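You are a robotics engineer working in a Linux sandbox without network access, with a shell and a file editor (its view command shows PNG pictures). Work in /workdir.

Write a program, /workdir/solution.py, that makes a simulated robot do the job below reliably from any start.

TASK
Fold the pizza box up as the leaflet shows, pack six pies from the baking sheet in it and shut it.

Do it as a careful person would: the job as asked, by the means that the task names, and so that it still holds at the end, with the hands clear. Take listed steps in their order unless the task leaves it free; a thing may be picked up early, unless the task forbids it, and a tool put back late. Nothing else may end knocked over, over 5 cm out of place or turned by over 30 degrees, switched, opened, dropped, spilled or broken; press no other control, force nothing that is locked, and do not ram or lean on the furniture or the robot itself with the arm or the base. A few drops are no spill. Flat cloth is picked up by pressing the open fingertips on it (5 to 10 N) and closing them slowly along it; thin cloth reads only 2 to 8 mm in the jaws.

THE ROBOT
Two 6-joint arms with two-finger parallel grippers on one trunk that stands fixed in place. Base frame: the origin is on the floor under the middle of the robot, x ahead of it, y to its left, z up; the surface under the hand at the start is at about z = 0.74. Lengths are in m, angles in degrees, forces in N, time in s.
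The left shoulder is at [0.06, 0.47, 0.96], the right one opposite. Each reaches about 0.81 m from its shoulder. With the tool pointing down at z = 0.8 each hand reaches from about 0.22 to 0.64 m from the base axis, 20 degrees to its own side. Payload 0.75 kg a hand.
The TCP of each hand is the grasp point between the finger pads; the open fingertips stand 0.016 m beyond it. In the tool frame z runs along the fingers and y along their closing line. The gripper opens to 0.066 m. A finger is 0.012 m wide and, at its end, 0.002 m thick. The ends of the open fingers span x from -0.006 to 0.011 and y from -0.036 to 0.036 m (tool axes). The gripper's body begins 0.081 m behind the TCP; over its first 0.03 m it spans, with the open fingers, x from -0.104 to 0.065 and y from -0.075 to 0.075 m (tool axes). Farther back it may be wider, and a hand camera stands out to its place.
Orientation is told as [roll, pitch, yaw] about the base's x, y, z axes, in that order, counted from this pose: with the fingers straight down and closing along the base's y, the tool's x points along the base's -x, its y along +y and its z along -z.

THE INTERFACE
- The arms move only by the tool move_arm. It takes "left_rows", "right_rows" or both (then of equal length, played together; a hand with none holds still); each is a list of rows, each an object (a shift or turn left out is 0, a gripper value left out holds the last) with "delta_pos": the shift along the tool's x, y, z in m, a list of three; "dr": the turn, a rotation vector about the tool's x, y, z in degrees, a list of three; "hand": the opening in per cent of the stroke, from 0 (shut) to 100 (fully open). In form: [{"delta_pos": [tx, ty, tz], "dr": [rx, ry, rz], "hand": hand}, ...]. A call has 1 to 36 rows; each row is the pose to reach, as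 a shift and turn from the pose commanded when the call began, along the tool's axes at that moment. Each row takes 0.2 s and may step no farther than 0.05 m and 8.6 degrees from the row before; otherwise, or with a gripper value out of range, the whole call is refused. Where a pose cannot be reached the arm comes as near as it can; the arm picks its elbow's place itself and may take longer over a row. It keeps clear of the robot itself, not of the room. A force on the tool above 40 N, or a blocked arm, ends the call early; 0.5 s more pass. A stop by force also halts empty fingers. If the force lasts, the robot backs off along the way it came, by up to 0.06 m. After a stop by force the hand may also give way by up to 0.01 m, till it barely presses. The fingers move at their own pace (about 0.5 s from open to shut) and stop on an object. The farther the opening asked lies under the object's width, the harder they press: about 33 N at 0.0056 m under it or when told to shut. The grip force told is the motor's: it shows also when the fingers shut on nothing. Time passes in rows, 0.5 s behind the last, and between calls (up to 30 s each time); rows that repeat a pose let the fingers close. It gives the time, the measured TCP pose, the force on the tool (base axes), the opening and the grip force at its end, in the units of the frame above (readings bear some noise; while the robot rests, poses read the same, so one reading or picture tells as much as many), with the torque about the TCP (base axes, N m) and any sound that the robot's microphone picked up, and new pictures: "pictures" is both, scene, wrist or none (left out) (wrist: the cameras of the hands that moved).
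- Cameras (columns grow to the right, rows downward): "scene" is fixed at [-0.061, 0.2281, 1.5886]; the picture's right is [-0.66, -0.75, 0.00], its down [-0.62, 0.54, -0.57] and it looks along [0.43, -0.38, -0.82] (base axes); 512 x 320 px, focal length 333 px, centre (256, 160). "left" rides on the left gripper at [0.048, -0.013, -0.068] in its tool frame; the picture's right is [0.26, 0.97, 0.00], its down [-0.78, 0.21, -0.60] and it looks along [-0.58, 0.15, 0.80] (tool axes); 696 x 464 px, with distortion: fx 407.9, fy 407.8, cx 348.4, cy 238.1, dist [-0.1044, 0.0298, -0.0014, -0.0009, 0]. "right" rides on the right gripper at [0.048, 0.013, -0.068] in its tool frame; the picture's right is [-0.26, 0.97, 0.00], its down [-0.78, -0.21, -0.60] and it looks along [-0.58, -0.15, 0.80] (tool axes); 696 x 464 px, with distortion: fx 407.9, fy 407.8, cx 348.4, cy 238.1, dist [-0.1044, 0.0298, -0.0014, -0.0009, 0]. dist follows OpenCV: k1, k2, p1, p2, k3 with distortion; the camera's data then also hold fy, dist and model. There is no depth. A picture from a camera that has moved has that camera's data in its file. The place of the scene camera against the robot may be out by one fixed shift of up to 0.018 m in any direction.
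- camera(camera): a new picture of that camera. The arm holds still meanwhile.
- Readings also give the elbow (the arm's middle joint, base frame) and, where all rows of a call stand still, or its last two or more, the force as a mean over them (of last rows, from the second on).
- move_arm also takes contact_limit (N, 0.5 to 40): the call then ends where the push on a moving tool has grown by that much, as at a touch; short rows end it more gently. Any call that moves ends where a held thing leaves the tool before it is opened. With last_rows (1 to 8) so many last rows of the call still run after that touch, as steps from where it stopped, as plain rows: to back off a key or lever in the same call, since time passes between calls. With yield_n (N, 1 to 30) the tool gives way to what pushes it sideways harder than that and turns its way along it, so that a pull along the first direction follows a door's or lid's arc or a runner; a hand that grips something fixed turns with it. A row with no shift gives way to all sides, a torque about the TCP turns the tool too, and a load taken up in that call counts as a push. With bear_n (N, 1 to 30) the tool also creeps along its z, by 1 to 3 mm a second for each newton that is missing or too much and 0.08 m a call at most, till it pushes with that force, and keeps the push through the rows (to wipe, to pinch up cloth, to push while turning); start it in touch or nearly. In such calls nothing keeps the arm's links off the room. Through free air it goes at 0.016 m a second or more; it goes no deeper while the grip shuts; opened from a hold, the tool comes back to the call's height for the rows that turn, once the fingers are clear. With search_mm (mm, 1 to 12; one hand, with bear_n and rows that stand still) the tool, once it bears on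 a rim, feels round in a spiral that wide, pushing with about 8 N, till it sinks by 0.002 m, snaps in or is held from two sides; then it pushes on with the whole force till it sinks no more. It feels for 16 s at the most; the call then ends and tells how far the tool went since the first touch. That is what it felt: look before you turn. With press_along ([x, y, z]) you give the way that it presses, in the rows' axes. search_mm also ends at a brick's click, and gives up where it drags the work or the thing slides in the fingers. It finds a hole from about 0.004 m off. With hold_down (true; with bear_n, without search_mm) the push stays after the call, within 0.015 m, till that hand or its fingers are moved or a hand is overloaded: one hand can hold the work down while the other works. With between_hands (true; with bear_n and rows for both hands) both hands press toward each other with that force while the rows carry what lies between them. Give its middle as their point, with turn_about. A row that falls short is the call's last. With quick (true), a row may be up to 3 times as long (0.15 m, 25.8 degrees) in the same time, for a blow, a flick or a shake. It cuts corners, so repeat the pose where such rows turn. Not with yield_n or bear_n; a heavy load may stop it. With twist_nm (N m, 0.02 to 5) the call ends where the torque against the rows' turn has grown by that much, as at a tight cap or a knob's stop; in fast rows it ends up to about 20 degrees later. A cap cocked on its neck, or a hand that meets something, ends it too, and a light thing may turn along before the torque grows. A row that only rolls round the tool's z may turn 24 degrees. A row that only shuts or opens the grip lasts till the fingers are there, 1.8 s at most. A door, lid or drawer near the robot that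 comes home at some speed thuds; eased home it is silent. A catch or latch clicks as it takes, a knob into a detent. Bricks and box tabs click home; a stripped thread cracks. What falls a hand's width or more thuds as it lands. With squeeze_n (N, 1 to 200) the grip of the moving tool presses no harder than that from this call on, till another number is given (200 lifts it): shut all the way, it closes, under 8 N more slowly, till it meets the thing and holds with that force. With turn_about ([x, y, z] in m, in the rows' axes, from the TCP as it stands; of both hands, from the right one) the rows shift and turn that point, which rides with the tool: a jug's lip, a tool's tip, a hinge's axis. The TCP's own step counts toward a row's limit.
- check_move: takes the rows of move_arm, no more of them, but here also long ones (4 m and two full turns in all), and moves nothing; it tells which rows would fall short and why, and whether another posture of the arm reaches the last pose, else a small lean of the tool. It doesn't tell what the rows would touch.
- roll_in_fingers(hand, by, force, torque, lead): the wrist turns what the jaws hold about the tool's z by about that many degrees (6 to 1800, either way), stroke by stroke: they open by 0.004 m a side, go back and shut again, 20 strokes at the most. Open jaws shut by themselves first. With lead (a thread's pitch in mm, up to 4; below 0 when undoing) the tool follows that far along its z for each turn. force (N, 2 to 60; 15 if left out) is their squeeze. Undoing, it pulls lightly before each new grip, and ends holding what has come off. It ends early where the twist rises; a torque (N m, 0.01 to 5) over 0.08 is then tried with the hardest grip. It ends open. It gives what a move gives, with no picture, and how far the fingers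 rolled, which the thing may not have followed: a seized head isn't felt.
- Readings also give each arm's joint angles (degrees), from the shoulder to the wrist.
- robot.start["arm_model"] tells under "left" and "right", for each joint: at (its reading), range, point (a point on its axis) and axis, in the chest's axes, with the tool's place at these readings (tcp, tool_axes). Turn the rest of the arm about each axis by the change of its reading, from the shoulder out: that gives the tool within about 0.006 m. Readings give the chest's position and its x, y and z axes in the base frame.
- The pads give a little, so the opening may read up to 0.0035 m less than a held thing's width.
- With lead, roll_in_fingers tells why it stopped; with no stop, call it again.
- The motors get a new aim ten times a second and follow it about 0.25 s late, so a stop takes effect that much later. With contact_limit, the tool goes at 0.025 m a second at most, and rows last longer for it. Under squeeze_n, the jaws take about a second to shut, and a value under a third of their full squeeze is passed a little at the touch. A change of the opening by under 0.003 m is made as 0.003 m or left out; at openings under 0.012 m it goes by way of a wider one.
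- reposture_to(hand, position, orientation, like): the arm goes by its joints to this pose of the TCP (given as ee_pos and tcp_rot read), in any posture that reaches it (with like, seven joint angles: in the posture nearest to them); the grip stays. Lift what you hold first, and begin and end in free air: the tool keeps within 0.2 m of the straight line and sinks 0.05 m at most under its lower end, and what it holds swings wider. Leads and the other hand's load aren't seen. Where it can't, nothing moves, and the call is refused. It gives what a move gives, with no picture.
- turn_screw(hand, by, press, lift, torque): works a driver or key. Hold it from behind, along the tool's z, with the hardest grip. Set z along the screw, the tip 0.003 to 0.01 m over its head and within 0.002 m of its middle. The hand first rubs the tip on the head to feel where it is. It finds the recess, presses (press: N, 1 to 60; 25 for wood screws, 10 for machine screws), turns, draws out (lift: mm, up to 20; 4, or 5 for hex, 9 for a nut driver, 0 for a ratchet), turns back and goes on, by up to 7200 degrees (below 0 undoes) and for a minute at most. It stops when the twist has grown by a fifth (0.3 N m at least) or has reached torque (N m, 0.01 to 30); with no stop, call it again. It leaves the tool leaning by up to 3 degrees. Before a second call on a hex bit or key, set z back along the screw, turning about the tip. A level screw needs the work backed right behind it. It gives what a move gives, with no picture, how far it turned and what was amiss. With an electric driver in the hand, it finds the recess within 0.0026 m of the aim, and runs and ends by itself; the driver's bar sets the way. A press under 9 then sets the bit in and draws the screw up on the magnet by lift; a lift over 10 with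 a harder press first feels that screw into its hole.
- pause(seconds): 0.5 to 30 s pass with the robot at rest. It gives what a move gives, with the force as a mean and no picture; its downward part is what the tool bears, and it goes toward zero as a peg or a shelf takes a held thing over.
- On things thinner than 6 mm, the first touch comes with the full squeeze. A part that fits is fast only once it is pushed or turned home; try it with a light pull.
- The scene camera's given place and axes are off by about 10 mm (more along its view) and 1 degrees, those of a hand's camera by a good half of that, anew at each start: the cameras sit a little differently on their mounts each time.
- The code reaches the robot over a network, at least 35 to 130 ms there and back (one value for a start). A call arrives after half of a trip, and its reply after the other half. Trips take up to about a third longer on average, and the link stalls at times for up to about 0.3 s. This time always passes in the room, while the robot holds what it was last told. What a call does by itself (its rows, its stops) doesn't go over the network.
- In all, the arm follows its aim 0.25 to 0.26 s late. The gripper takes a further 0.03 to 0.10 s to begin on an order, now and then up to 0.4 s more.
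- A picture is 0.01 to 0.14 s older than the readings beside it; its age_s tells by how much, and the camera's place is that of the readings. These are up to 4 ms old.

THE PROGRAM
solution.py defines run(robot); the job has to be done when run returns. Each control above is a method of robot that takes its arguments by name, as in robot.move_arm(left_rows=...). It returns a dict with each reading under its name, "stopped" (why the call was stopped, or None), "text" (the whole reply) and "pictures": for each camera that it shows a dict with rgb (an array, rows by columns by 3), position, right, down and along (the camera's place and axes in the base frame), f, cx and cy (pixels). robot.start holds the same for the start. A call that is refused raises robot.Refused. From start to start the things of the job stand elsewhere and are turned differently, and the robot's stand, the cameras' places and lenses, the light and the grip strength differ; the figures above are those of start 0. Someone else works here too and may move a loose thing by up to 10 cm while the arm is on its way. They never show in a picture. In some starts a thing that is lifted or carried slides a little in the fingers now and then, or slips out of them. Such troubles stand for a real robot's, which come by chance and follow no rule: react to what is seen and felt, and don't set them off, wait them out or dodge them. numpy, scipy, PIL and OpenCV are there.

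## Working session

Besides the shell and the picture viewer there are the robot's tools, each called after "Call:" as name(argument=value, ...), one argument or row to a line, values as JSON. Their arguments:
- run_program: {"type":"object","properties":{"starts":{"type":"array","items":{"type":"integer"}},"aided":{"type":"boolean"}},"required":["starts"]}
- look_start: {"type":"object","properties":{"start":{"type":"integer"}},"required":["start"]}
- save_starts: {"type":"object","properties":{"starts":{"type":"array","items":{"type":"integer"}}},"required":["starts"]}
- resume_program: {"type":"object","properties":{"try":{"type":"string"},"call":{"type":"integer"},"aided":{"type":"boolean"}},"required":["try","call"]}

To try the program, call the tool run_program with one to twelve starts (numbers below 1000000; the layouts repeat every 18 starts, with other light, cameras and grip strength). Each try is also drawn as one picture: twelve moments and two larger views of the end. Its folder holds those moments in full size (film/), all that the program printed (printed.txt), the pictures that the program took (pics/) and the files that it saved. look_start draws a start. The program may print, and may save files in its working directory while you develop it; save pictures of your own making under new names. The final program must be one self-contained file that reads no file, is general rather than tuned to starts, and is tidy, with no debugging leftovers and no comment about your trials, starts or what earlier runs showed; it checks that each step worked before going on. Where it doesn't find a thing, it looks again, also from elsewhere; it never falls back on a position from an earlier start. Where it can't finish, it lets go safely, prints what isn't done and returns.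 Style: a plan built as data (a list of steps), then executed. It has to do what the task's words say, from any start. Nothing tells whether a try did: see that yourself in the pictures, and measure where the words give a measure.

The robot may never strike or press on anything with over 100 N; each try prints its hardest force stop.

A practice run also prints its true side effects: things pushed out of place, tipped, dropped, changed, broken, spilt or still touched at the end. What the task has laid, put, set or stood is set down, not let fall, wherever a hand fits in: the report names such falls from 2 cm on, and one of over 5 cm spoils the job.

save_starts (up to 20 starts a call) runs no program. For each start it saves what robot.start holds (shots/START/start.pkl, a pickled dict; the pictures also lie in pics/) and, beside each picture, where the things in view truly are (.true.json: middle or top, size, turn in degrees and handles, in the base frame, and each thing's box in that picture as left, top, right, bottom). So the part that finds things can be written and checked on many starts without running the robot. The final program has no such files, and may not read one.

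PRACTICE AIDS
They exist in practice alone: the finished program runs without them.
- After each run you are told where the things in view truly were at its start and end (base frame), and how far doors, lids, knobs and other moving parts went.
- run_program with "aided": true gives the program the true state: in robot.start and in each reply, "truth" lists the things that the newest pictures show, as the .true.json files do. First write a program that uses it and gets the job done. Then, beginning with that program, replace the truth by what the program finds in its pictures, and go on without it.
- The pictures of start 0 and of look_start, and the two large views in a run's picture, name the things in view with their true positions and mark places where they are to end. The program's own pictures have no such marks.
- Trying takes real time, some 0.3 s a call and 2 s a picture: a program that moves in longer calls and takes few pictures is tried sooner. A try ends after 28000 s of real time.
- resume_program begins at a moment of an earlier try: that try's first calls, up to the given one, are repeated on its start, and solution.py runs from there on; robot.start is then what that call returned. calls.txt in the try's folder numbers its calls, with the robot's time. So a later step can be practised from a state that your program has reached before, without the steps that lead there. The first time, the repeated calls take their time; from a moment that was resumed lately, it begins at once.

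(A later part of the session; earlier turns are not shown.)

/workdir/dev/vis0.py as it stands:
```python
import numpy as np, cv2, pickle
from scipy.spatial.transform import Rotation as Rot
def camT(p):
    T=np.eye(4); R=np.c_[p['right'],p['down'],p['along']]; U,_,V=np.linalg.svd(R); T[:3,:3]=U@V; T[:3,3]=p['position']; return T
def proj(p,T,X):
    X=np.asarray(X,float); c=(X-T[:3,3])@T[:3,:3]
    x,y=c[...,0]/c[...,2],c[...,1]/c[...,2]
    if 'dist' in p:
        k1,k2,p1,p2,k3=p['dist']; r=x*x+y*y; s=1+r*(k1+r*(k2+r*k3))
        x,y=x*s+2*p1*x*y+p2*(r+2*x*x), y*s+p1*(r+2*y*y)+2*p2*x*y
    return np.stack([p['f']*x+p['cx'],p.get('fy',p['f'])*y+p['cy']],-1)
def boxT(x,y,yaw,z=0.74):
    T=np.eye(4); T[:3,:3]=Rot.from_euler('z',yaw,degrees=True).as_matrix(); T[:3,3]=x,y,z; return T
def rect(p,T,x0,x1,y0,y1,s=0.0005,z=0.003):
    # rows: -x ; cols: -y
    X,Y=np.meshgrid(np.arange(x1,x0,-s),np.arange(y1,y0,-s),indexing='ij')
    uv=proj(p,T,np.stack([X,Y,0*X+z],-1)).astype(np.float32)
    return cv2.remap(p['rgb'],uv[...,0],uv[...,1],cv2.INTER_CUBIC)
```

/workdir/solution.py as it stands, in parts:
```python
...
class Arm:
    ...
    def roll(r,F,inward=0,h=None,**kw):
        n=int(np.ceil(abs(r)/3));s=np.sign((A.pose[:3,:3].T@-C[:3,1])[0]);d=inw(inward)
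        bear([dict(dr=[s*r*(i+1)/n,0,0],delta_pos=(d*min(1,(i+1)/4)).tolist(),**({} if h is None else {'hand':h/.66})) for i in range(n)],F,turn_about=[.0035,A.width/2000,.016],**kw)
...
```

```bash
cd /workdir; cat src/a_arm.py src/z_dev.py
```

```text
"""Fold a pizza box as its leaflet shows, pack six pies in it and shut it."""
import cv2
import numpy as np
from scipy.ndimage import gaussian_filter1d, map_coordinates
from scipy.optimize import least_squares
from scipy.spatial.transform import Rotation as Rot

# ------------------------------------------------------------------ geometry
# Lengths are in mm, angles in degrees, forces in N; poses are 4 x 4 matrices.

X, Y, Z = np.eye(3)
inv, norm = np.linalg.inv, np.linalg.norm


def rot(axis, degrees):
    t = np.radians(degrees)
    k = np.array([[0, -axis[2], axis[1]], [axis[2], 0, -axis[0]], [-axis[1], axis[0], 0]])
    return np.eye(3) + np.sin(t) * k + (1 - np.cos(t)) * k @ k


def pose(rotation=None, place=(0, 0, 0)):
    T = np.eye(4)
    T[:3, 3] = place
    if rotation is not None:
        T[:3, :3] = rotation
    return T


def shift(x=0., y=0., z=0.):
    return pose(place=(x, y, z))


def turn(axis, degrees):
    return pose(rot(axis, degrees))


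def rotvec(rotation):
    return Rot.from_matrix(rotation[:3, :3]).as_rotvec(degrees=True)


def twist(v):
    return pose(Rot.from_rotvec(v[:3], degrees=True).as_matrix(), v[3:])


def carry(T, points):
    return np.asarray(points, float) @ T[:3, :3].T + T[:3, 3]


def between(A, B, t):
    turned = Rot.from_rotvec(t * rotvec(A[:3, :3].T @ B[:3, :3]), degrees=True).as_matrix()
    return pose(A[:3, :3] @ turned, A[:3, 3] + t * (B[:3, 3] - A[:3, 3]))


def apart(A, B):
    return norm(A[:3, 3] - B[:3, 3]), norm(rotvec(A[:3, :3].T @ B[:3, :3]))


def yaw_of(T):
    return np.degrees(np.arctan2(T[1, 0], T[0, 0]))


def wrap(degrees):
    return (degrees + 180) % 360 - 180


def unit(v):
    return v / np.maximum(norm(v, axis=-1, keepdims=True), 1e-9)


class Trouble(Exception):
    """A step did not come out as it should."""


# ------------------------------------------------------------------ the arms

DOWN = pose(np.diag([-1., 1, -1]))      # fingers down, closing along y, camera looking along +x
TIP = shift(3.5, 0, 16)                 # the point between the fingertips, in the tool frame
STROKE = 66.
JOINTS = [0, 1, 3, 4, 5, 6]
STIFFNESS = np.array([2.5, 4.6, 3.8, .9, 1.4, .2])      # N m per degree


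class Arm:
    """One arm. Poses are those of the point between its fingertips."""

    def __init__(self, robot, side):
        self.robot, self.side = robot, side
        model, chest = robot.start['arm_model'][side], np.array([0, 0, 960.])
        self.axes = unit(np.array(model['axis'], float)[JOINTS])
        self.points = np.array(model['point'])[JOINTS] * 1000 + chest
        self.at = np.array(model['at'])[JOINTS]
        self.range = np.array(model['range'])[JOINTS]
        tool = Rot.from_matrix(np.array(model['tool_axes']).T).as_matrix()
        self.tip = pose(tool, np.array(model['tcp']) * 1000 + chest) @ TIP
        self.offsets = np.zeros(6)      # true joint angles less their readings
        self.read(robot.start)
        self.command, self.aim = self.q.copy(), self.q.copy()
        self.sense, self.bias = np.zeros(6), np.zeros(6)
        self.band = np.array([.16, .7, .4, .12, .25, .14])      # dead band of each joint
        self.doubt = np.array([np.diag([.09, (.3 * b) ** 2]) for b in self.band])

    def forward(self, q, jacobian=False):
        R, t, points, axes = np.eye(3), np.zeros(3), [], []
        for axis, point, angle in zip(self.axes, self.points, q - self.at):
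            points.append(R @ point + t)
            axes.append(R @ axis)
            r = rot(axis, angle)
            t, R = t + R @ (point - r @ point), R @ r
        T = pose(R, t) @ self.tip
        if not jacobian:
            return T
        return T, np.r_[np.cross(axes, T[:3, 3] - np.array(points)).T / 1000, np.array(axes).T]

    def inverse(self, T, q):
        for _ in range(40):
            U, J = self.forward(q, True)
            error = np.r_[(T[:3, 3] - U[:3, 3]) / 1000, np.radians(rotvec(T[:3, :3] @ U[:3, :3].T))]
            if abs(error).max() < 1e-5:
                break
            step = np.degrees(np.linalg.solve(J.T @ J + 1e-5 * np.eye(6), J.T @ error))
            q = q + step * min(1, 20 / abs(step).max())
        return q

    def read(self, reply):
        side = self.side
        tool = Rot.from_euler('xyz', reply[side + '_tcp_rot'], degrees=True).as_matrix() @ DOWN[:3, :3]
        T = pose(tool, np.array(reply[side + '_ee_pos']) * 1000) @ TIP
        self.q = self.inverse(T, np.array(reply[side + '_joint angles'])[JOINTS])
        self.width, self.grip = reply[side + '_gripper_width'] * 1000, reply[side + '_grip_force']
        self.force, self.reply = np.array(reply[side + '_force']), reply

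    @property
    def pose(self):
        return self.forward(self.q + self.offsets)

    @property
    def goal(self):
        return self.forward(self.aim + self.offsets)

    def send(self, commands, widths, **options):
        """Play joint commands as rows. False if the robot stopped on the way."""
        for first in range(0, len(commands), 36):
            back, rows = TIP @ inv(self.forward(self.command)), []
            for q, width in zip(commands[first:first + 36], widths[first:first + 36]):
                D = back @ self.forward(q) @ inv(TIP)
                rows.append({'delta_pos': (D[:3, 3] / 1000).tolist(), 'dr': rotvec(D).tolist()})
                if width is not None:
                    rows[-1]['hand'] = float(np.clip(100 * width / STROKE, 0, 100))
            self.read(self.robot.move_arm(**{self.side + '_rows': rows}, **options))
            self.command = q
            if self.reply['stopped']:
                print('stopped:', self.reply['stopped'])
                self.command, self.aim = self.q.copy(), self.q.copy()
                return False
        return True

    def follow(self, stops, step=25., angle=6., **options):
        """Go through stops (pose, opening, force that the fingertips exert), allowing for give and friction."""
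        A, commands, widths = self.goal, [], []
        for T, width, force in stops:
            far, turned = apart(A, T)
            count = int(max(far / step, turned / angle)) + 1
            for i in range(count):
                q = self.inverse(between(A, T, (i + 1) / count), self.aim + self.offsets) - self.offsets
                self.sense = np.clip(self.sense + (q - self.aim) / .06, -1, 1)
                self.aim = q
                give = 0 if force is None else self.forward(q, True)[1][:len(force)].T @ force / STIFFNESS
                command = q + self.bias + self.band * self.sense + give
                before = commands[-1] if commands else self.command
                far, turned = apart(self.forward(before) @ inv(TIP), self.forward(command) @ inv(TIP))
                parts = int(max(far / 45, turned / 8)) + 1
                commands += [before + (command - before) * (k + 1) / parts for k in range(parts)]
                widths += [width] * parts
            A = T
        return self.send(commands, widths, **options)

    def travel(self, poses, width=None, **options):
        """Go through poses in free air, and learn the joints' lag from where the arm comes to rest."""
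        self.aim, start = self.q.copy(), self.q.copy()
        if not self.follow([(T, width, None) for T in poses], **options):
            return False
        for j in range(6):
            far = min(abs(self.aim[j] - start[j]), 20)
            self.doubt[j] += np.diag([.0009 + .0006 * far, .0002 * far * self.band[j]])
            if abs(self.sense[j]) == 1:
                h = np.array([1, self.sense[j]])
                gain = self.doubt[j] @ h / (h @ self.doubt[j] @ h + (.06 + .005 * far) ** 2)
                change = gain * np.clip(self.aim[j] - self.q[j], -1.5, 1.5)
                self.bias[j] += change[0]
                self.band[j] = max(self.band[j] + change[1], .05)
                self.doubt[j] -= np.outer(gain, h @ self.doubt[j])
        return True

    def settle(self, T, width=None, within=2., **options):
        for _ in range(5):
            if not self.travel([T], width, **options):
                return False
            far, turned = apart(self.pose, T)
            if far < within and turned < within * .4:
                break
        return True

    def swing(self, q):
        """Go by the joints to the posture q; this also makes the commanded pose known exactly."""
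        q = q - self.offsets
        T = self.forward(q) @ inv(TIP)
        angles = Rot.from_matrix((T @ DOWN)[:3, :3]).as_euler('xyz', degrees=True)
        self.read(self.robot.reposture_to(hand=self.side, position=(T[:3, 3] / 1000).tolist(),
                                          orientation=angles.tolist(), like=np.insert(q, 2, 0).tolist()))
        self.command, self.aim, self.sense = q, self.q.copy(), np.zeros(6)


np.set_printoptions(suppress=True,linewidth=200,precision=1)
def truth(r):
    o={}
    for t in r.get('truth',[]):
        if t['name']=='pizza box': o['box']=(t['centre'],t['yaw'],t['tilt'])
        elif 'now' in t: o[t['name'][10:]]=t['now']
    return o
import pickle
LOG=[]
_read=Arm.read
def _logged(s,r):
    _read(s,r)
    if s.side=='right' or 1: LOG.append([s.side,None,s.q.copy(),r[s.side+'_force'],r[s.side+'_moment'],r['stopped']])
Arm.read=_logged
_send=Arm.send
def _sent(s,c,w,**o):
    r=_send(s,c,w,**o);LOG[-1][1]=s.command.copy();pickle.dump(LOG,open('log.pkl','wb'));return r
Arm.send=_sent
```

View /workdir/start0/pics/000_scene.png

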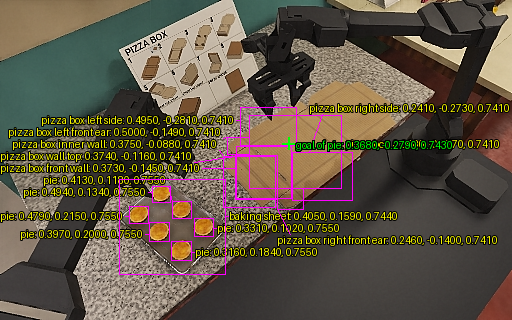

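```bash
cd /workdir; sed -n '/^Arm.send=_sent/,$p' runs/014_start0/solution.py; echo ------; cat runs/014_start0/printed.txt | cut -c1-220 | head -60; ls runs/014_start0 runs/014_start0/film pics | head -70
```

```text
Arm.send=_sent
def run(robot):
    A=Arm(robot,'right');A.offsets=np.array([-0.54,-0.48,0.61,1.76,-0.82,1.05])
    B=pose(rot(Z,-1.92),(368.3,-277,741.2));name='left side';sg=1
    C=B@shift(101.6,0,0)
    def hand(p,lean,w): return C@pose(place=p)@turn(Y,-lean)@shift(w/2)@turn(Z,90*sg)@DOWN
    def tip(s): return carry(inv(C)@A.pose,[0,s*sg*A.width/2,0])
    def show(tag):
        T=inv(C)@A.pose;a=tip(1);b=tip(-1);t=truth(A.reply);bx=(carry(inv(C),np.array(t['box'][0])*1000)[0]+101.6) if 'box' in t else 0
        print(f"{tag} in {a[0]-bx:.1f} {a[2]:.1f} out {b[0]-bx:.1f} {b[2]:.1f} l{np.degrees(np.arctan2(T[0,2],-T[2,2])):.1f} F{A.force[0]:.0f},{A.force[2]:.0f} w{A.width:.1f} g{A.grip} bx{bx:.0f} a{t.get(name)} {(A.reply['stopped'] or '')[:20]}")
    def bear(rows,F,**kw):
        A.read(robot.move_arm(right_rows=rows,bear_n=F,hold_down=True,press_along=(A.pose[:3,:3].T@-Z).tolist(),**kw))
    inw=lambda mm: A.pose[:3,:3].T@-C[:3,0]*mm/1000
    def roll(r,F,inward=0,h=None,**kw):
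        n=int(np.ceil(abs(r)/3));s=np.sign((A.pose[:3,:3].T@-C[:3,1])[0]);d=inw(inward)
        bear([dict(dr=[s*r*(i+1)/n,0,0],delta_pos=(d*min(1,(i+1)/4)).tolist(),**({} if h is None else {'hand':h/.66})) for i in range(n)],F,turn_about=[.0035,A.width/2000,.016],**kw)
    def place():
        nonlocal C
        t=truth(A.reply)
        if 'box' in t: C=pose(rot(Z,t['box'][1]%360-180),np.r_[np.array(t['box'][0][:2])*1000,741.2])@shift(101.6,0,0)
        A.swing(A.inverse(hand((-6,0,50),-3,66),A.q));A.travel([hand((-6,0,20),-3,66)],66,pictures='wrist')
        A.settle(hand((-6,0,9),-3.5,66),66,step=8,angle=5)
        bear([{'delta_pos':inw(4).tolist()}]*8,24);show('bear')
    def up(): A.read(robot.move_arm(right_rows=[{'delta_pos':(A.pose[:3,:3].T@Z*.02*i).tolist()} for i in (1,2,3)]));print('  set',truth(A.reply).get(name))
    for k in range(4):
        place()
        bear([{'hand':45,'delta_pos':inw(10).tolist()}]*6,24,squeeze_n=21);show('close')
        roll(38,24,10);show('roll')
        bear([{'hand':100}]*3,10);show('open');up()
        if truth(A.reply)[name]>40: break
    place()
    for w in (48,42,36,30,24,15,0):
        bear([{'hand':w/.66,'delta_pos':inw((A.width-max(w,3))/2).tolist()}]*2,18,squeeze_n=200);show('shut')
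    for r in (15,15): roll(r,12);show('over')
    bear([{'hand':70}]*3,8,pictures='both');show('open');up()
    A.read(robot.pause(seconds=20));show('later')
------
bear in -2.5 2.6 out 63.4 0.4 l-1.9 F-12,29 w65.9 g0.4 bx-0 a0.0 
close in -3.2 2.7 out 52.2 0.9 l-1.9 F-4,2 w55.4 g0.7 bx5 a0.1 stopped in row 2 (ri
roll in -3.8 3.3 out 41.5 38.3 l37.7 F-10,25 w57.2 g0.1 bx4 a0.1 
open in -4.8 3.4 out 46.7 42.6 l37.2 F2,10 w64.8 g0.0 bx2 a0.1 
  set 0.1
bear in -4.1 3.0 out 59.6 -0.2 l-2.8 F-14,28 w63.7 g0.1 bx0 a0.1 
close in -1.8 2.9 out 51.0 1.8 l-1.2 F5,18 w52.9 g19.8 bx2 a1.3 
roll in 0.3 3.4 out 23.1 19.9 l36.1 F-5,25 w28.1 g0.0 bx1 a7.3 
open in -0.8 3.4 out 49.8 41.6 l37.0 F10,14 w63.4 g0.0 bx-5 a7.3 
  set 7.3
bear in -3.8 2.5 out 60.3 -0.3 l-2.5 F-14,28 w64.1 g0.1 bx-0 a7.3 
close in 2.1 2.5 out 50.3 1.7 l-1.0 F4,19 w48.2 g19.2 bx1 a9.2 
roll in 0.3 3.0 out 37.9 32.0 l37.6 F-1,30 w47.5 g17.5 bx1 a48.2 
open in 2.8 6.0 out 47.1 42.1 l39.1 F-0,0 w57.2 g0.1 bx1 a19.2 stopped in row 1 (ri
  set 19.2
bear in -2.3 2.7 out 61.3 -0.1 l-2.5 F-5,23 w63.7 g0.0 bx-0 a19.2 
close in 1.7 2.8 out 46.2 1.8 l-1.3 F0,24 w44.6 g19.7 bx2 a20.4 
roll in -0.5 3.2 out 34.7 30.1 l37.4 F-0,28 w44.3 g17.6 bx2 a59.8 
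open in -0.9 3.4 out 50.0 44.7 l39.0 F-1,4 w65.5 g0.1 bx2 a26.0 stopped in row 1 (ri
  set 26.0
bear in -3.4 2.6 out 62.0 -0.1 l-2.4 F-12,30 w65.5 g0.0 bx-0 a26.0 
shut in -3.6 2.9 out 44.3 1.8 l-1.3 F6,14 w47.9 g0.7 bx8 a26.5 
shut in 0.4 2.8 out 44.3 2.4 l-0.6 F6,18 w43.9 g6.6 bx6 a27.6 
shut in 4.3 5.1 out 42.1 5.3 l0.3 F9,18 w37.8 g20.3 bx6 a31.5 
shut in 5.4 6.2 out 41.0 6.6 l0.7 F12,20 w35.6 g17.6 bx5 a33.8 
shut in 9.4 10.1 out 38.2 10.8 l1.4 F13,22 w28.8 g29.3 bx3 a40.3 
shut in 10.2 13.0 out 33.2 13.5 l1.2 F10,27 w23.0 g29.9 bx-3 a48.4 
shut in 0.0 3.8 out 2.2 3.8 l-1.4 F5,12 w2.2 g33.4 bx-7 a86.6 
over in -0.7 3.6 out 1.1 4.0 l13.2 F2,14 w1.8 g32.7 bx-7 a101.6 
over in -2.2 3.2 out -0.2 4.3 l28.2 F3,10 w2.2 g32.5 bx-7 a114.7 
open in -3.4 3.3 out 35.6 24.8 l28.9 F7,11 w44.6 g0.1 bx-18 a59.1 
  set 59.0
later in -7.7 45.7 out 33.9 66.3 l26.3 F1,-3 w46.4 g0.1 bx-29 a59.0 
pics:
a.png
b.png
blank.png
cal0.png
cal2.png
cal7.png
m0.png
m1.png

runs/014_start0:
calls.txt
film
film.png
log.pkl
pics
printed.txt
solution.py

runs/014_start0/film:
00_0s.png
01_6s.png
02_19s.png
03_25s.png
04_31s.png
05_43s.png
06_48s.png
07_60s.png
08_66s.png
09_72s.png
10_99s.png
11_99s.png
```

```bash
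cd /workdir; cat dev/flat.py; cat shots/0/pics/*scene*.true.json | head -c 3500
```

```text
import sys; sys.path.insert(0,'/workdir/dev')
from vis0 import *
from scipy.optimize import least_squares
from scipy.ndimage import map_coordinates, gaussian_filter1d
H=[(0,212),(37,212),(40,215),(71,215),(74,212),(95,212),(98,164.6),(98,157.7),(104.5,157.7),(104.5,161.2),(141.5,161.2),(150.8,141),(150.8,103.3),(152.5,103.3),(152.5,-103.3),(150.8,-103.3),(150.8,-141),(141.5,-160.6),(104.5,-160.6),(101.6,-157.3),(97,-157.3),(97,-164),(106,-167),(115,-174),(124,-184),(133,-196),(140.5,-211),(140.5,-337.5),(99,-352),(97,-360.2),(92,-360.2),(81,-402.5),(0,-402.5)]
OUT=np.array(H+[(-x,y) for x,y in H[-2:0:-1]])/1000
def samples(step=0.008):
    P=[];N=[]
    for a,b in zip(OUT,np.roll(OUT,-1,0)):
        l=np.linalg.norm(b-a)
        if l<0.012: continue
        d=(b-a)/l;n=max(1,int(l/step))
        for t in (np.arange(n)+.5)/n: P.append(a+(b-a)*t);N.append([-d[1],d[0]])
    return np.array(P),np.array(N)
SP,SN=samples()
segs=[((.1016,-.1),(.1016,.1)),((-.1016,-.1),(-.1016,.1)),((-.095,-.1066),(.095,-.1066)),((-.09,-.1573),(.09,-.1573)),((-.08,-.3602),(.08,-.3602)),((.097,-.17),(.097,-.34)),((-.097,-.17),(-.097,-.34)),((-.09,.1611),(.09,.1611)),((.04,.0998),(.072,.0998)),((-.04,.0998),(-.072,.0998))]
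def upd(T,x):
    U=T.copy();U[:3,:3]=Rot.from_rotvec(x[:3]).as_matrix()@T[:3,:3];U[:3,3]+=x[3:];return U
def maps(p):
    im=p['rgb'].astype(np.float32); b=cv2.GaussianBlur(im,(0,0),1.0); R,G,B=b[...,0],b[...,1],b[...,2]
    y=(R-B)/(R+B+20); br=b.max(2)
    g=cv2.cvtColor(im,cv2.COLOR_RGB2GRAY); tex=cv2.blur(abs(g-cv2.GaussianBlur(g,(0,0),3)),(15,15))/(cv2.blur(g,(15,15))+30)
    tb=(tex>0.03)&(br>60)&(y<0.2)
    w=np.median(b[tb],0) if tb.sum()>500 else np.ones(3); w=w/w.mean()
    b=b/w; R,G,B=b[...,0],b[...,1],b[...,2]
    O=np.minimum(G-B,0.75*(R-B)); y=O/(G+B+20)
    card=(y>0.085)&(R>G)&(br>50)
    lvl=np.median(br[card]) if card.sum()>100 else 150
    dark=cv2.morphologyEx(((br<0.42*lvl)&(y<0.085)).astype(np.uint8),cv2.MORPH_OPEN,np.ones((15,15)))
    return O,card,cv2.dilate(dark,np.ones((9,9)))>0,G
def samp(a,uv,order=1,cval=0): return map_coordinates(a,[uv[...,1],uv[...,0]],order=order,cval=cval)
def coarse(p,T,M):
    O,card,dark,_=M; s=0.004
    v=np.where(dark,0,np.where(card,1.,-1.)).astype(np.float32)
    X,Y=np.meshgrid(np.arange(-.3,.3,s),np.arange(-.56,.36,s)); 
    best=(-1e9,)
    for dz in (-0.025,-0.012,0,0.012):
      for a in np.radians(np.arange(-8,8.1,2)):
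        U=upd(T,np.r_[0,0,a,0,0,dz]); W=np.dstack([X,Y,0*X]); ok=((W-U[:3,3])@U[:3,2]>0.6*np.linalg.norm(W-U[:3,3],axis=2))
        uv=proj(p,U,W).astype(np.float32); im=cv2.remap(v,uv[...,0],uv[...,1],cv2.INTER_LINEAR)*ok
        t=np.zeros((190,110),np.uint8); cv2.fillPoly(t,[np.round((OUT-[-.22,-.48])/s*16).astype(np.int32)],1,shift=4)
        r=cv2.matchTemplate(im.astype(np.float32),t.astype(np.float32),cv2.TM_CCORR); _,m,_,l=cv2.minMaxLoc(r)
        m=m/((im>0).sum()+1)
        if m>best[0]: best=(m,upd(U,np.r_[0,0,0,-(l[0]*s-.08),-(l[1]*s-.08),0]))
    return best[1]
def refine(p,T,M,ranges=(14,9,5,3,3),draw=None):
    O,card,dark,G=M; T0=T.copy(); bad=dark.astype(np.float32)
    for rg in ranges:
        z=np.where(((T[:2,3]-SP)*SN).sum(1)>0,0.001,0.003)
        P=np.c_[SP,z]; N=np.c_[SN,0*z]; kind=np.zeros(len(P))
        if rg<=5:
            for a,b in segs:
                a,b=np.array(a),np.array(b);l=np.linalg.norm(b-a);d=(b-a)/l
                for t in (np.arange(int(l/.01))+.5)/int(l/.01):
                    P=np.r_[P,[np.r_[a+(b-a)*t,.003 if l>.05 else .002]]];N=np.r_[N,[[-d[1],d[0],0]]];kind=np.r_[kind,1]
        ok=(P-T[:3,3])@T[:3,2]>0.65*np.linalg.norm(P-T[:3,3],axis=1); P,N,kind=P[ok],N[ok],kind[ok]
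        u=proj(p,T,P); t=proj(p,T,P+0.001*np.c_[-N[:,1],N[:,0],N[:,2]])-u; t/=np.linalg.norm(t,axis=1)[:,None]
        n=np.c_[t[:,1],-t[:,0]]; n*=np.sign(((proj(p,T,P+0.001*N)-u)*n).sum(1))[:,None]
        s=np.arange(-rg-6,rg+6.1,0.5); uv=u[:,None,None]+s[None,:,None,None]*n[:,None,None]+np.arange(-4,5,2)[None,None,:,None]*t[:,None,None]
        ok=samp(bad,uv,0,1).max((1,2))<.5
        e=-gaussian_filter1d(samp(O,uv).mean(2),2.5,axis=1,order=1); r=gaussian_filter1d(samp(G,uv).mean(2),5,axis=1,order=2)
        e=np.where(kind[:,None]>0,r*30,e); e[:,:11]=-1;e[:,-11:]=-1; i=e.argmax(1); k=np.arange(len(i))
        ok&=(e[k,i]>0.7)&(i>11)&(i<len(s)-12)
        off=s[i]+0.25*(e[k,i-1]-e[k,np.minimum(i+1,len(s)-1)])/(e[k,i-1]+e[k,np.minimum(i+1,len(s)-1)]-2*e[k,i]-1e-9)
        q=(u+off[:,None]*n)[ok];P,n=P[ok],n[ok]
        f=lambda x:np.r_[((proj(p,upd(T,x),P)-q)*n).sum(1),x[:3]*3,x[3:]*10]
        r=least_squares(f,np.zeros(6),loss='cauchy',f_scale=max(rg/5,.6)); T=upd(T,r.x)
    C=np.linalg.inv(r.jac.T@r.jac)*0.25
    return T,len(P),np.median(abs(r.fun)),C
def overlay(p,T):
    im=p['rgb'].copy()
    P=np.c_[SP,0*SP[:,0]+.003];ok=(P-T[:3,3])@T[:3,2]>0.65*np.linalg.norm(P-T[:3,3],axis=1)
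    for u in proj(p,T,P[ok]): cv2.circle(im,tuple(np.round(u).astype(int).tolist()),2,(0,0,255),-1)
    return im
if __name__=='__main__':
  BP=np.load('/workdir/dev/boxposes.npy'); np.set_printoptions(suppress=True,linewidth=150)
  for st in map(int,sys.argv[2:]):
    L=pickle.load(open(f'runs/{sys.argv[1]}_start{st}/log.pkl','rb')); B=boxT(*BP[st]); ims=[]; out=[]
    for o in L:
        p=o['pictures']['right']; T0=np.linalg.inv(B)@camT(p); M=maps(p)
        T=coarse(p,T0,M); T,n,e,C=refine(p,T,M)
        if st==int(sys.argv[2]): print(n,round(e,2),(np.sqrt(np.diag(C))[3:]*1000).round(1),((T[:3,3]-T0[:3,3])*1000).round(1),Rot.from_matrix(T[:3,:3]@T0[:3,:3].T).as_rotvec(degrees=True).round(2),o['right_joint angles'])
        ims.append(cv2.resize(overlay(p,T),(348,232),interpolation=cv2.INTER_AREA))
        out.append(dict(T=B@T,T0=camT(p),C=C,n=n,e=e,q=o['right_joint angles'],pos=o['right_ee_pos'],rpy=o['right_tcp_rot'],cmd=o.get('cmd'),force=o['right_force'],mom=o['right_moment']))
    pickle.dump(out,open(f'dev/cal{st}.pkl','wb'))
    cv2.imwrite(f'pics/cal{st}.png',np.vstack([np.hstack(ims[i*4:i*4+4]) for i in range(6)])[...,::-1])
{"time_s": 0.0, "things": [{"name": "pizza box", "centre": [0.368, -0.277, 0.741], "size": [0.203, 0.213, 0.003], "yaw": 178.0, "tilt": 0, "foot_top_z": [0.74, 0.743], "box": [249, 115, 341, 188]}, {"name": "pie", "centre": [0.316, 0.184, 0.755], "size": [0.05, 0.05, 0.022], "yaw": -74.0, "tilt": 0, "foot_top_z": [0.744, 0.766], "box": [171, 241, 191, 260]}, {"name": "pizza box inside", "top": [0.368, -0.279, 0.743], "size": [0.176, 0.176], "yaw": 178.0}, {"name": "pie", "centre": [0.413, 0.118, 0.755], "size": [0.05, 0.05, 0.022], "yaw": 138.0, "tilt": 0, "foot_top_z": [0.744, 0.766], "box": [172, 201, 191, 218]}, {"name": "pie", "centre":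 [0.479, 0.215, 0.755], "size": [0.05, 0.05, 0.022], "yaw": -148.0, "tilt": 0, "foot_top_z": [0.744, 0.766], "box": [129, 206, 148, 223]}, {"name": "pie", "centre": [0.331, 0.102, 0.755], "size": [0.05, 0.05, 0.022], "yaw": 175.0, "tilt": 0, "foot_top_z": [0.744, 0.766], "box": [194, 218, 213, 236]}, {"name": "pie", "centre": [0.494, 0.134, 0.755], "size": [0.05, 0.05, 0.022], "yaw": 101.0, "tilt": 0, "foot_top_z": [0.744, 0.766], "box": [152, 186, 170, 202]}, {"name": "pie", "centre": [0.397, 0.2, 0.755], "size": [0.05, 0.05, 0.022], "yaw": -111.0, "tilt": 0, "foot_top_z": [0.744, 0.766], "box": [149, 222, 169, 241]}, {"name": "baking sheet", "centre": [0.405, 0.159, 0.744], "size": [0.17, 0.26, 0.009], "yaw": 101.0, "tilt": 0, "foot_top_z": [0.74, 0.749], "box": [119, 179, 225, 274]}, {"name": "pizza box front wall", "centre": [0.373, -0.145, 0.741], "moves": "turns", "axis": [1.0, -0.03, 0.0], "pivot": [0.372, -0.17, 0.741], "now": -0.0, "shut_open": [90.0, 0.0], "box": [236, 146, 291, 198]}, {"name": "pizza box wall top", "centre": [0.374, -0.116, 0.741], "moves": "turns", "axis": [1.0, -0.03, 0.0], "pivot": [0.374, -0.119, 0.741], "now": -0.0, "shut_open": [90.0, 0.0], "box": [235, 155, 277, 199]}, {"name": "pizza box right front ear", "centre": [0.246, -0.14, 0.741], "handles": [[0.251, -0.118, 0.741]], "moves": "turns", "axis": [1.0, -0.03, 0.0], "pivot": [0.244, -0.169, 0.741], "now": -0.0, "shut_open": [90.0, 0.0], "box": [277, 188, 303, 209]}, {"name": "pizza box inner wall", "centre": [0.375, -0.088, 0.741], "handles": [[0.375, -0.07, 0.741]], "moves": "turns", "axis": [1.0, -0.03, 0.0], "pivot": [0.374, -0.113, 0.741], "now": 0.0, "shut_open": [90.0, 0.0], "box": [223, 156, 275, 207]}, {"name": "pizza box right side", "centre": [0.241, -0.273, 0.741], "moves":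 "turns", "axis": [0.03, 1.0, 0.0], "pivot": [0.267, -0.273, 0.741], "now": 0.0, "shut_open": [90.0, 0.0], "box": [292, 152, 352, 200]}, {"name": "pizza box left front ear", "centre": [0.5, -0.149, 0.741], "handles": [[0.49, -0.126, 0.741]], "moves": "turns", "axis": [1.0, -0.03, 0.0], "pivot": [0.499, -0.178, 0.741], "now": -0.0, "shut_open": [90.0, 0.0], "box": [227, 137, 249, 154]}, {"name": "pizza box left side", "centre": [0.495, -0.281, 0.741], "moves": "turns", "axis": [-0.03, -1.0, 0.0], "pivot": [0.47, -0.28, 0.741], "now": 0.0, "shut_open": [90.0, 0.0], "box": [240, 107, 296, 145]}]}
```

```bash
cd /workdir; cat > dev/lay.py <<'E'
import json,glob,numpy as np,cv2,pickle
BP=np.load('dev/boxposes.npy')
def things(s):
    o=[]
    for f in sorted(glob.glob(f'shots/{s}/pics/*.true.json')):
        for t in json.load(open(f))['things']:
            if not any(t['name']==u['name'] and t.get('centre')==u.get('centre') for u in o): o.append(t)
    return o
def R(a): a=np.radians(a);return np.array([[np.cos(a),-np.sin(a)],[np.sin(a),np.cos(a)]])
if __name__=='__main__':
  im=np.full((3*400,6*300,3),255,np.uint8)
  for s in range(18):
    T=things(s);sh=[t for t in T if t['name']=='baking sheet'];pies=[t['centre'][:2] for t in T if t['name']=='pie']
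    other=set(t['name'] for t in T if not t['name'].startswith('pizza') and t['name'] not in('pie','baking sheet'))
    if not sh: print(s,'no sheet');continue
    sh=sh[0];P=np.array([[1,1],[1,-1],[-1,-1],[-1,1]])*np.array(sh['size'][:2])/2@R(sh['yaw']).T+sh['centre'][:2]
    E=np.vstack([a+(b-a)*np.linspace(0,1,50)[:,None] for a,b in zip(P,np.roll(P,1,0))])
    m=E[abs(E[:,0]-.37)<.11]
    print(s,'box',BP[s].round(2),'sheet',sh['centre'][:2],sh['yaw'],'ymin',P[:,1].min().round(3),'ymin@.37',m[:,1].min().round(3) if len(m) else None,len(pies),other)
    px=lambda p:np.round(np.c_[(s%6)*300+150-(np.atleast_2d(p)[:,1]+.2)*250,(s//6)*400+300-np.atleast_2d(p)[:,0]*250]).astype(np.int32)
E
python3 dev/lay.py; python3 - <<'E'
import pickle
s=pickle.load(open('/workdir/shots/0/start.pkl','rb'))
print(s.keys()); print({k:v for k,v in s['pictures']['left'].items() if k!='rgb'})
E
```

```text
0 box [ 0.37 -0.28 -1.92] sheet [0.405, 0.159] 101.0 ymin 0.051 ymin@.37 0.051 6 set()
1 box [  0.4   -0.32 -13.66] sheet [0.325, 0.131] 155.0 ymin -0.023 ymin@.37 -0.023 6 set()
2 no sheet
3 box [ 0.33 -0.24  8.32] sheet [0.351, 0.113] 124.0 ymin -0.03 ymin@.37 -0.03 6 {'box leaflet'}
4 box [  0.3   -0.27 -19.46] sheet [0.399, 0.172] -144.0 ymin 0.017 ymin@.37 0.017 6 set()
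5 box [ 0.39 -0.11 17.5 ] sheet [0.561, 0.212] 80.0 ymin 0.106 ymin@.37 0.141 6 set()
6 box [  0.41  -0.31 -22.7 ] sheet [0.475, 0.182] 153.0 ymin 0.028 ymin@.37 0.034 6 set()
7 box [  0.47  -0.28 -14.14] sheet [0.512, 0.06] -76.0 ymin -0.054 ymin@.37 -0.054 6 set()
8 box [  0.43  -0.29 -14.2 ] sheet [0.343, 0.092] -85.0 ymin -0.004 ymin@.37 -0.0 6 set()
9 box [ 0.3  -0.29 10.76] sheet [0.358, 0.182] 115.0 ymin 0.05 ymin@.37 0.05 6 set()
10 box [ 0.31 -0.39 -2.79] sheet [0.371, 0.08] -90.0 ymin -0.005 ymin@.37 -0.005 6 set()
11 box [  0.38  -0.36 -26.85] sheet [0.466, 0.029] 99.0 ymin -0.075 ymin@.37 -0.075 6 set()
12 box [  0.4   -0.24 -20.15] sheet [0.368, 0.117] -51.0 ymin -0.031 ymin@.37 -0.031 6 set()
13 box [ 0.35 -0.31  1.85] sheet [0.322, 0.01] -86.0 ymin -0.084 ymin@.37 -0.079 6 set()
14 box [ 0.3  -0.25 19.35] sheet [0.363, 0.142] 43.0 ymin -0.011 ymin@.37 -0.011 6 {'box leaflet'}
15 box [ 0.39 -0.24 19.59] sheet [0.457, 0.142] -111.0 ymin 0.016 ymin@.37 0.043 6 set()
16 box [ 0.29 -0.3  14.9 ] sheet [0.39, 0.067] 173.0 ymin -0.072 ymin@.37 -0.072 6 set()
17 box [ 0.43 -0.15 -8.27] sheet [0.525, 0.179] 78.0 ymin 0.069 ymin@.37 0.102 6 set()
dict_keys(['stopped', 'text', 't', 'left_ee_pos', 'left_tcp_rot', 'left_force', 'left_moment', 'left_gripper_width', 'left_grip_force', 'left_joint angles', 'left_elbow', 'right_ee_pos', 'right_tcp_rot', 'right_force', 'right_moment', 'right_gripper_width', 'right_grip_force', 'right_joint angles', 'right_elbow', 'chest position', 'chest axes', 'pictures', 'arm_model'])
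{'position': array([0.2736, 0.1348, 1.1177]), 'right': array([-0.252 ,  0.9676,  0.012 ]), 'down': array([0.7814, 0.1962, 0.5925]), 'along': array([ 0.571 ,  0.1587, -0.8054]), 'f': 407.9, 'cx': 348.4, 'cy': 238.1, 'fy': 407.8, 'dist': array([-0.1044,  0.0298, -0.0014, -0.0009,  0.    ]), 'model': 'radial', 'age_s': 0.031}
```

```bash
cd /workdir; cat dev/vis0.py dev/kin.py dev/fing2.py | cut -c1-260; sed -n '/^def run/,$p' runs/003_start0/solution.py | cut -c1-200
```

```text
import numpy as np, cv2, pickle
from scipy.spatial.transform import Rotation as Rot
def camT(p):
    T=np.eye(4); R=np.c_[p['right'],p['down'],p['along']]; U,_,V=np.linalg.svd(R); T[:3,:3]=U@V; T[:3,3]=p['position']; return T
def proj(p,T,X):
    X=np.asarray(X,float); c=(X-T[:3,3])@T[:3,:3]
    x,y=c[...,0]/c[...,2],c[...,1]/c[...,2]
    if 'dist' in p:
        k1,k2,p1,p2,k3=p['dist']; r=x*x+y*y; s=1+r*(k1+r*(k2+r*k3))
        x,y=x*s+2*p1*x*y+p2*(r+2*x*x), y*s+p1*(r+2*y*y)+2*p2*x*y
    return np.stack([p['f']*x+p['cx'],p.get('fy',p['f'])*y+p['cy']],-1)
def boxT(x,y,yaw,z=0.74):
    T=np.eye(4); T[:3,:3]=Rot.from_euler('z',yaw,degrees=True).as_matrix(); T[:3,3]=x,y,z; return T
def rect(p,T,x0,x1,y0,y1,s=0.0005,z=0.003):
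    # rows: -x ; cols: -y
    X,Y=np.meshgrid(np.arange(x1,x0,-s),np.arange(y1,y0,-s),indexing='ij')
    uv=proj(p,T,np.stack([X,Y,0*X+z],-1)).astype(np.float32)
    return cv2.remap(p['rgb'],uv[...,0],uv[...,1],cv2.INTER_CUBIC)
import sys; sys.path.insert(0,'/workdir/dev')
from vis0 import *
from base0 import rpy2R
from scipy.optimize import least_squares
np.set_printoptions(suppress=True,linewidth=170,precision=2)
J=[0,1,3,4,5,6]
def rotm(a,t):
    K=np.array([[0,-a[2],a[1]],[a[2],0,-a[0]],[-a[1],a[0],0]]);return np.eye(3)+np.sin(t)*K+(1-np.cos(t))*K@K
def mk(st,side):
    m=st['arm_model'][side]; o=np.array([0,0,.96])
    ax=np.array(m['axis'])[J]; ax/=np.linalg.norm(ax,axis=1)[:,None]
    T=np.eye(4);U,_,V=np.linalg.svd(np.array(m['tool_axes']).T);T[:3,:3]=U@V;T[:3,3]=m['tcp']+o
    return dict(at=np.array(m['at'])[J],pt=np.array(m['point'])[J]+o,ax=ax,T=T)
def fk(m,q):
    R=np.eye(3);t=np.zeros(3);P=[];A=[]
    for a,p,d in zip(m['ax'],m['pt'],np.radians(q-m['at'])):
        P.append(R@p+t);A.append(R@a);r=rotm(a,d);t=t+R@(p-r@p);R=R@r
    T=np.eye(4);T[:3,:3]=R;T[:3,3]=t
    return T@m['T'],np.array(P),np.array(A)
def upd(T,x):
    D=np.eye(4);D[:3,:3]=Rot.from_rotvec(x[:3],degrees=True).as_matrix();D[:3,3]=x[3:]/1000;return T@D
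def grav(m,q):
    T,P,A=fk(m,q)
    ms=[(1,(P[1]+P[2])/2*.0+P[1]*.3+P[2]*.7,.79),(2,P[2]*.4+P[3]*.6,.32),(3,P[3]*.2+P[4]*.8,.41),(4,P[4]*.5+P[5]*.5,.115),(5,T[:3,3]-T[:3,2]*.11-T[:3,0]*.005,.6)]
    return np.array([sum(np.cross(c-P[j],[0,0,-9.81*w])@A[j] for k,c,w in ms if k>=j) for j in range(6)])
if __name__=='__main__':
  for s in (0,7,2):
    st=pickle.load(open(f'shots/{s}/start.pkl','rb'));m=mk(st,'right')
    if s==0:
        T,P,A=fk(m,np.zeros(6));print(T.round(4),P*1000,A,sep='\n')
    D=pickle.load(open(f'dev/cal{s}.pkl','rb'))[:23]
    for d in D:
        d['q']=np.array(d['q'])[J];T=fk(m,d['q'])[0];d['fe']=(T[:3,3]-d['pos'])*1000;d['g']=grav(m,d['q'])
        d['X']=np.linalg.inv(T)@d['T0']
    print('fk err',np.abs([d['fe'] for d in D]).max(0))
    D=[d for d in D if d['n']>90]
    X=D[0]['X'];print(X[:3,3]*1000)
    for name,use in (('off',[0]),('off+sag',[0,1]),('off+sag+lash',[0,1,2])):
        def res(x,raw=False):
            r=[]
            for d in D:
                dq=x[6:12]+(1 in use)*x[12:18]*d['g']+(2 in use)*x[18:24]*np.tanh(d['g']/.05)
                T=upd(fk(m,d['q']+dq)[0]@d['X'],x[:6])
                e=np.r_[Rot.from_matrix(d['T'][:3,:3]@T[:3,:3].T).as_rotvec(degrees=True),(d['T'][:3,3]-T[:3,3])*1000]
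                r.append(e if raw else e/[.2,.2,.2,1,1,1])
            return np.array(r) if raw else np.r_[np.ravel(r),x[:3]/1,x[3:6]/6,x[6:12]/3,x[12:18]/3,x[18:]/1]
        x=least_squares(res,np.zeros(24),loss='soft_l1').x
        r=res(x,True);print(s,name,len(D),'med',np.median(abs(r),0),'max',abs(r).max(0));print('    cam',x[:6],'off',x[6:12],'sag',x[12:18],'lash',x[18:])
    if s==0:
        for d,e in zip(D,r): print(e,d['g'],'cmd-read',(d['cmd'][0]-d['pos'])*1000 if d['cmd'] else '')
from kin import *
from scipy.ndimage import map_coordinates, gaussian_filter1d
from scipy.sparse import lil_matrix
def samp(a,uv,order=1): return map_coordinates(a,[uv[...,1],uv[...,0]],order=order,mode='nearest')
def XN(side):
    s=1 if side=='right' else -1
    X=np.eye(4);X[:3,:3]=Rot.from_euler('xyz',[-36.65,0,90+s*14.8],degrees=True).as_matrix();X[:3,3]=[.0475,s*.0125,-.0671];return X
def pts(g,w):
    x0,x1,t,k1,j1,k2,j2,k3,j3=g; P=[];D=[]
    for sg in (1,-1):
        for a,d,ls in (((x0,0,16),(-k1,j1,-1),np.linspace(2,26,10)),((x1,t,16),(k2,j2,-1),np.linspace(2,18,8)),((x0,0,16),(1,0,0),np.linspace(2,10,6))):
            for l in ls:
                p=np.array(a)+l*np.array(d);P.append([p[0],sg*(p[1]+w*500),p[2]]);D.append([d[0],sg*d[1],d[2]])
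    return np.array(P)/1000,np.array(D)/1000
def geom(p,X,g,w):
    P,D=pts(g,w);u=proj(p,X,P);t=proj(p,X,P+D*.1)-u;t/=np.linalg.norm(t,axis=1)[:,None];n=np.c_[t[:,1],-t[:,0]]
    c=proj(p,X,np.array([[0,sg*(w/2+.003),.004] for sg in (1,-1)]));c=np.repeat(c,len(P)//2,0)
    n*=np.sign(((u-c)*n).sum(1))[:,None]
    return u,n
def assoc(p,X,g,w,rg):
    G=np.log(cv2.GaussianBlur(p['rgb'].astype(np.float32).mean(2),(0,0),.7)+30);u,n=geom(p,X,g,w);s=np.arange(-rg-3,rg+3.1,.25)
    pr=np.exp(samp(G,u[:,None]+s[None,:,None]*n[:,None]));e=gaussian_filter1d(pr,4,axis=1,order=1)/gaussian_filter1d(pr,16,axis=1)**.5;e[:,:12]=e[:,-12:]=0
    return u+s[e.argmax(1)][:,None]*n,n
def coarse(p,X,g,w):
    G=np.log(cv2.GaussianBlur(p['rgb'].astype(np.float32).mean(2),(0,0),2)+20);P,_=pts(g,w);u,n=geom(p,X,g,w)
    a=np.arange(-14,14.1,1);d=np.stack(np.meshgrid(a,a,np.arange(-20,21,1.5)),-1).reshape(-1,3)
    U=proj(p,X,P[None]-(d@X[:3,:3].T/1000)[:,None]);sc=np.minimum(samp(G,U+4*n,0)-samp(G,U-4*n,0),.6).mean(1)
    return np.r_[0,0,0,d[sc.argmax()]],sc.max()
V=[];C=[]
g=np.array([-6,6,1.2,.25,.03,.25,.3,0,0])
for s in range(18):
    st=pickle.load(open(f'shots/{s}/start.pkl','rb'))
    for side in ('right','left'):
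        x,sc=coarse(st['pictures'][side],XN(side),g,.0659)
        C.append(x);V.append((len(C)-1,side,st['pictures'][side],.0659))
        if side=='right' and s in (0,2,7):
            L=pickle.load(open(f'runs/003_start{s}/log.pkl','rb'))
            for o in L[-5:-1]: V.append((len(C)-1,side,o['pictures'][side],o['right_gripper_width']))
C=np.array(C)
for rg in (16,10,6,3,2):
    Q=[assoc(p,upd(XN(side),C[i]),g,w,rg) for i,side,p,w in V]
    def res(x):
        c=x[9:].reshape(-1,6)
        return np.r_[np.concatenate([((proj(p,upd(XN(side),c[i]),pts(x[:9],w)[0])-q)*n).sum(1) for (i,side,p,w),(q,n) in zip(V,Q)]),(c/[.7,.7,.7,8,8,8]).ravel()*.4,x[7:9]]
    x0=np.r_[g,C.ravel()];S=lil_matrix((len(res(x0)),len(x0)));S[:,:9]=1
    for k,v in enumerate(V): S[k*48:k*48+48,9+v[0]*6:15+v[0]*6]=1
    for k in range(C.size): S[len(V)*48+k,9+k]=1
    r=least_squares(res,x0,jac_sparsity=S,loss='soft_l1',f_scale=.5,x_scale='jac',max_nfev=30);g=r.x[:9];C=r.x[9:].reshape(-1,6)
    print(g.round(3).tolist(),np.median(abs(r.fun)))
print(C.mean(0),C.std(0));print(C[[0,4,14]]);print(np.median(abs(r.fun[:len(V)*48]).reshape(-1,48),1))
def run(robot):
    A=Arm(robot,'right'); log=[robot.start]
    st=robot.start
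    b=[t for t in st['truth'] if t['name']=='pizza box'][0]
    c=np.array(b['centre']); 
    rng=np.random.default_rng(1)
    pic=st['pictures']['right']
    cam=A.R.T@(pic['position']-A.p); al=A.R.T@pic['along']
    poses=[]
    for yaw in (0,0,0,45,45,90,90,90,130,130,45,0,-45,-45,-90,-90,-90,-130,-45,0,0,0):
        for _ in range(1000):
            tilt=rng.uniform(-10,35); roll=rng.uniform(-20,20)
            R=Rot.from_euler('z',yaw,degrees=True).as_matrix()@rpy2R((roll,tilt,0))
            tgt=c+[rng.uniform(-.08,.08),rng.uniform(-.2,.12),0]
            d=rng.uniform(.2,.36)
            p=tgt-R@al*d-R@cam
            w=p-R[:,2]*.2
            if .85<p[2]<1.02 and .3<p[0]<.47 and w[0]>.25 and w[0]<.5 and .25<np.linalg.norm(w-[.06,-.47,.96])<.55: break
        poses.append((p,R))
    for p,R in poses:
        o=A.go([(p,R,None)],pictures='wrist'); o['cmd']=(p,R); log.append(o)
    for h in (75,50,25,0):
        o=A.go([(p,R,h)],pictures='wrist'); o['cmd']=(p,R); log.append(o)
    pickle.dump(log,open('log.pkl','wb'))
```

```bash
cd /workdir; ls runs/014_start0/pics runs/016_start0/pics runs/015_start0/pics; python3 - <<'E'
import cv2,glob,numpy as np
f=sorted(glob.glob('runs/014_start0/pics/*right.png'))
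ims=[cv2.imread(x) for x in f[-2:]]
a=cv2.imread('runs/014_start0/film/10_99s.png');b=cv2.imread('runs/014_start0/film/11_99s.png');print(a.shape)
cv2.imwrite('pics/a.png',np.vstack([np.hstack(ims),np.hstack([cv2.resize(a,(696,464)),cv2.resize(b,(696,464))])]))
E
```

```text
runs/014_start0/pics:
000_left.json
000_left.png
000_right.json
000_right.png
000_scene.json
000_scene.png
002_right.json
002_right.png
016_right.json
016_right.png
028_right.json
028_right.png
038_right.json
038_right.png
048_right.json
048_right.png
064_right.json
064_right.png
064_scene.json
064_scene.png

runs/015_start0/pics:
071_right.json
071_right.png
096_right.json
096_right.png
108_right.json
108_right.png
108_scene.json
108_scene.png

runs/016_start0/pics:
072_right.json
072_right.png
(400, 640, 3)
```

View /workdir/pics/a.png

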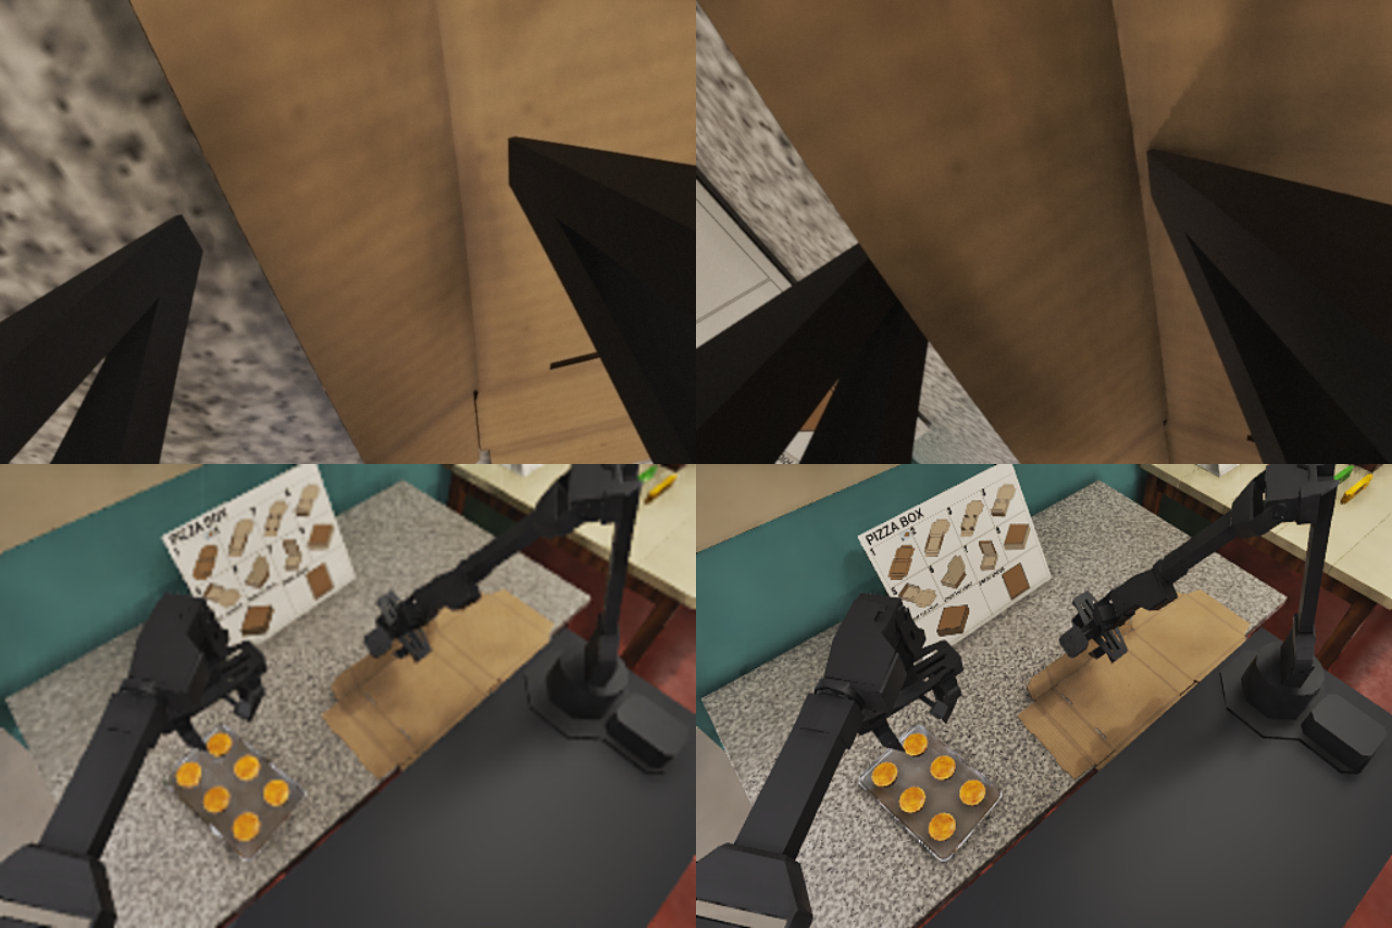

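```bash
cd /workdir; python3 - <<'E'
import cv2,glob,numpy as np
b=cv2.imread('runs/014_start0/film/11_99s.png')[0:170,140:340]
a=cv2.imread('shots/0/pics/000_right.png')
cv2.imwrite('pics/a.png',np.hstack([cv2.resize(b,(546,464),interpolation=cv2.INTER_CUBIC),a]))
E
```

```text
(no output)
```

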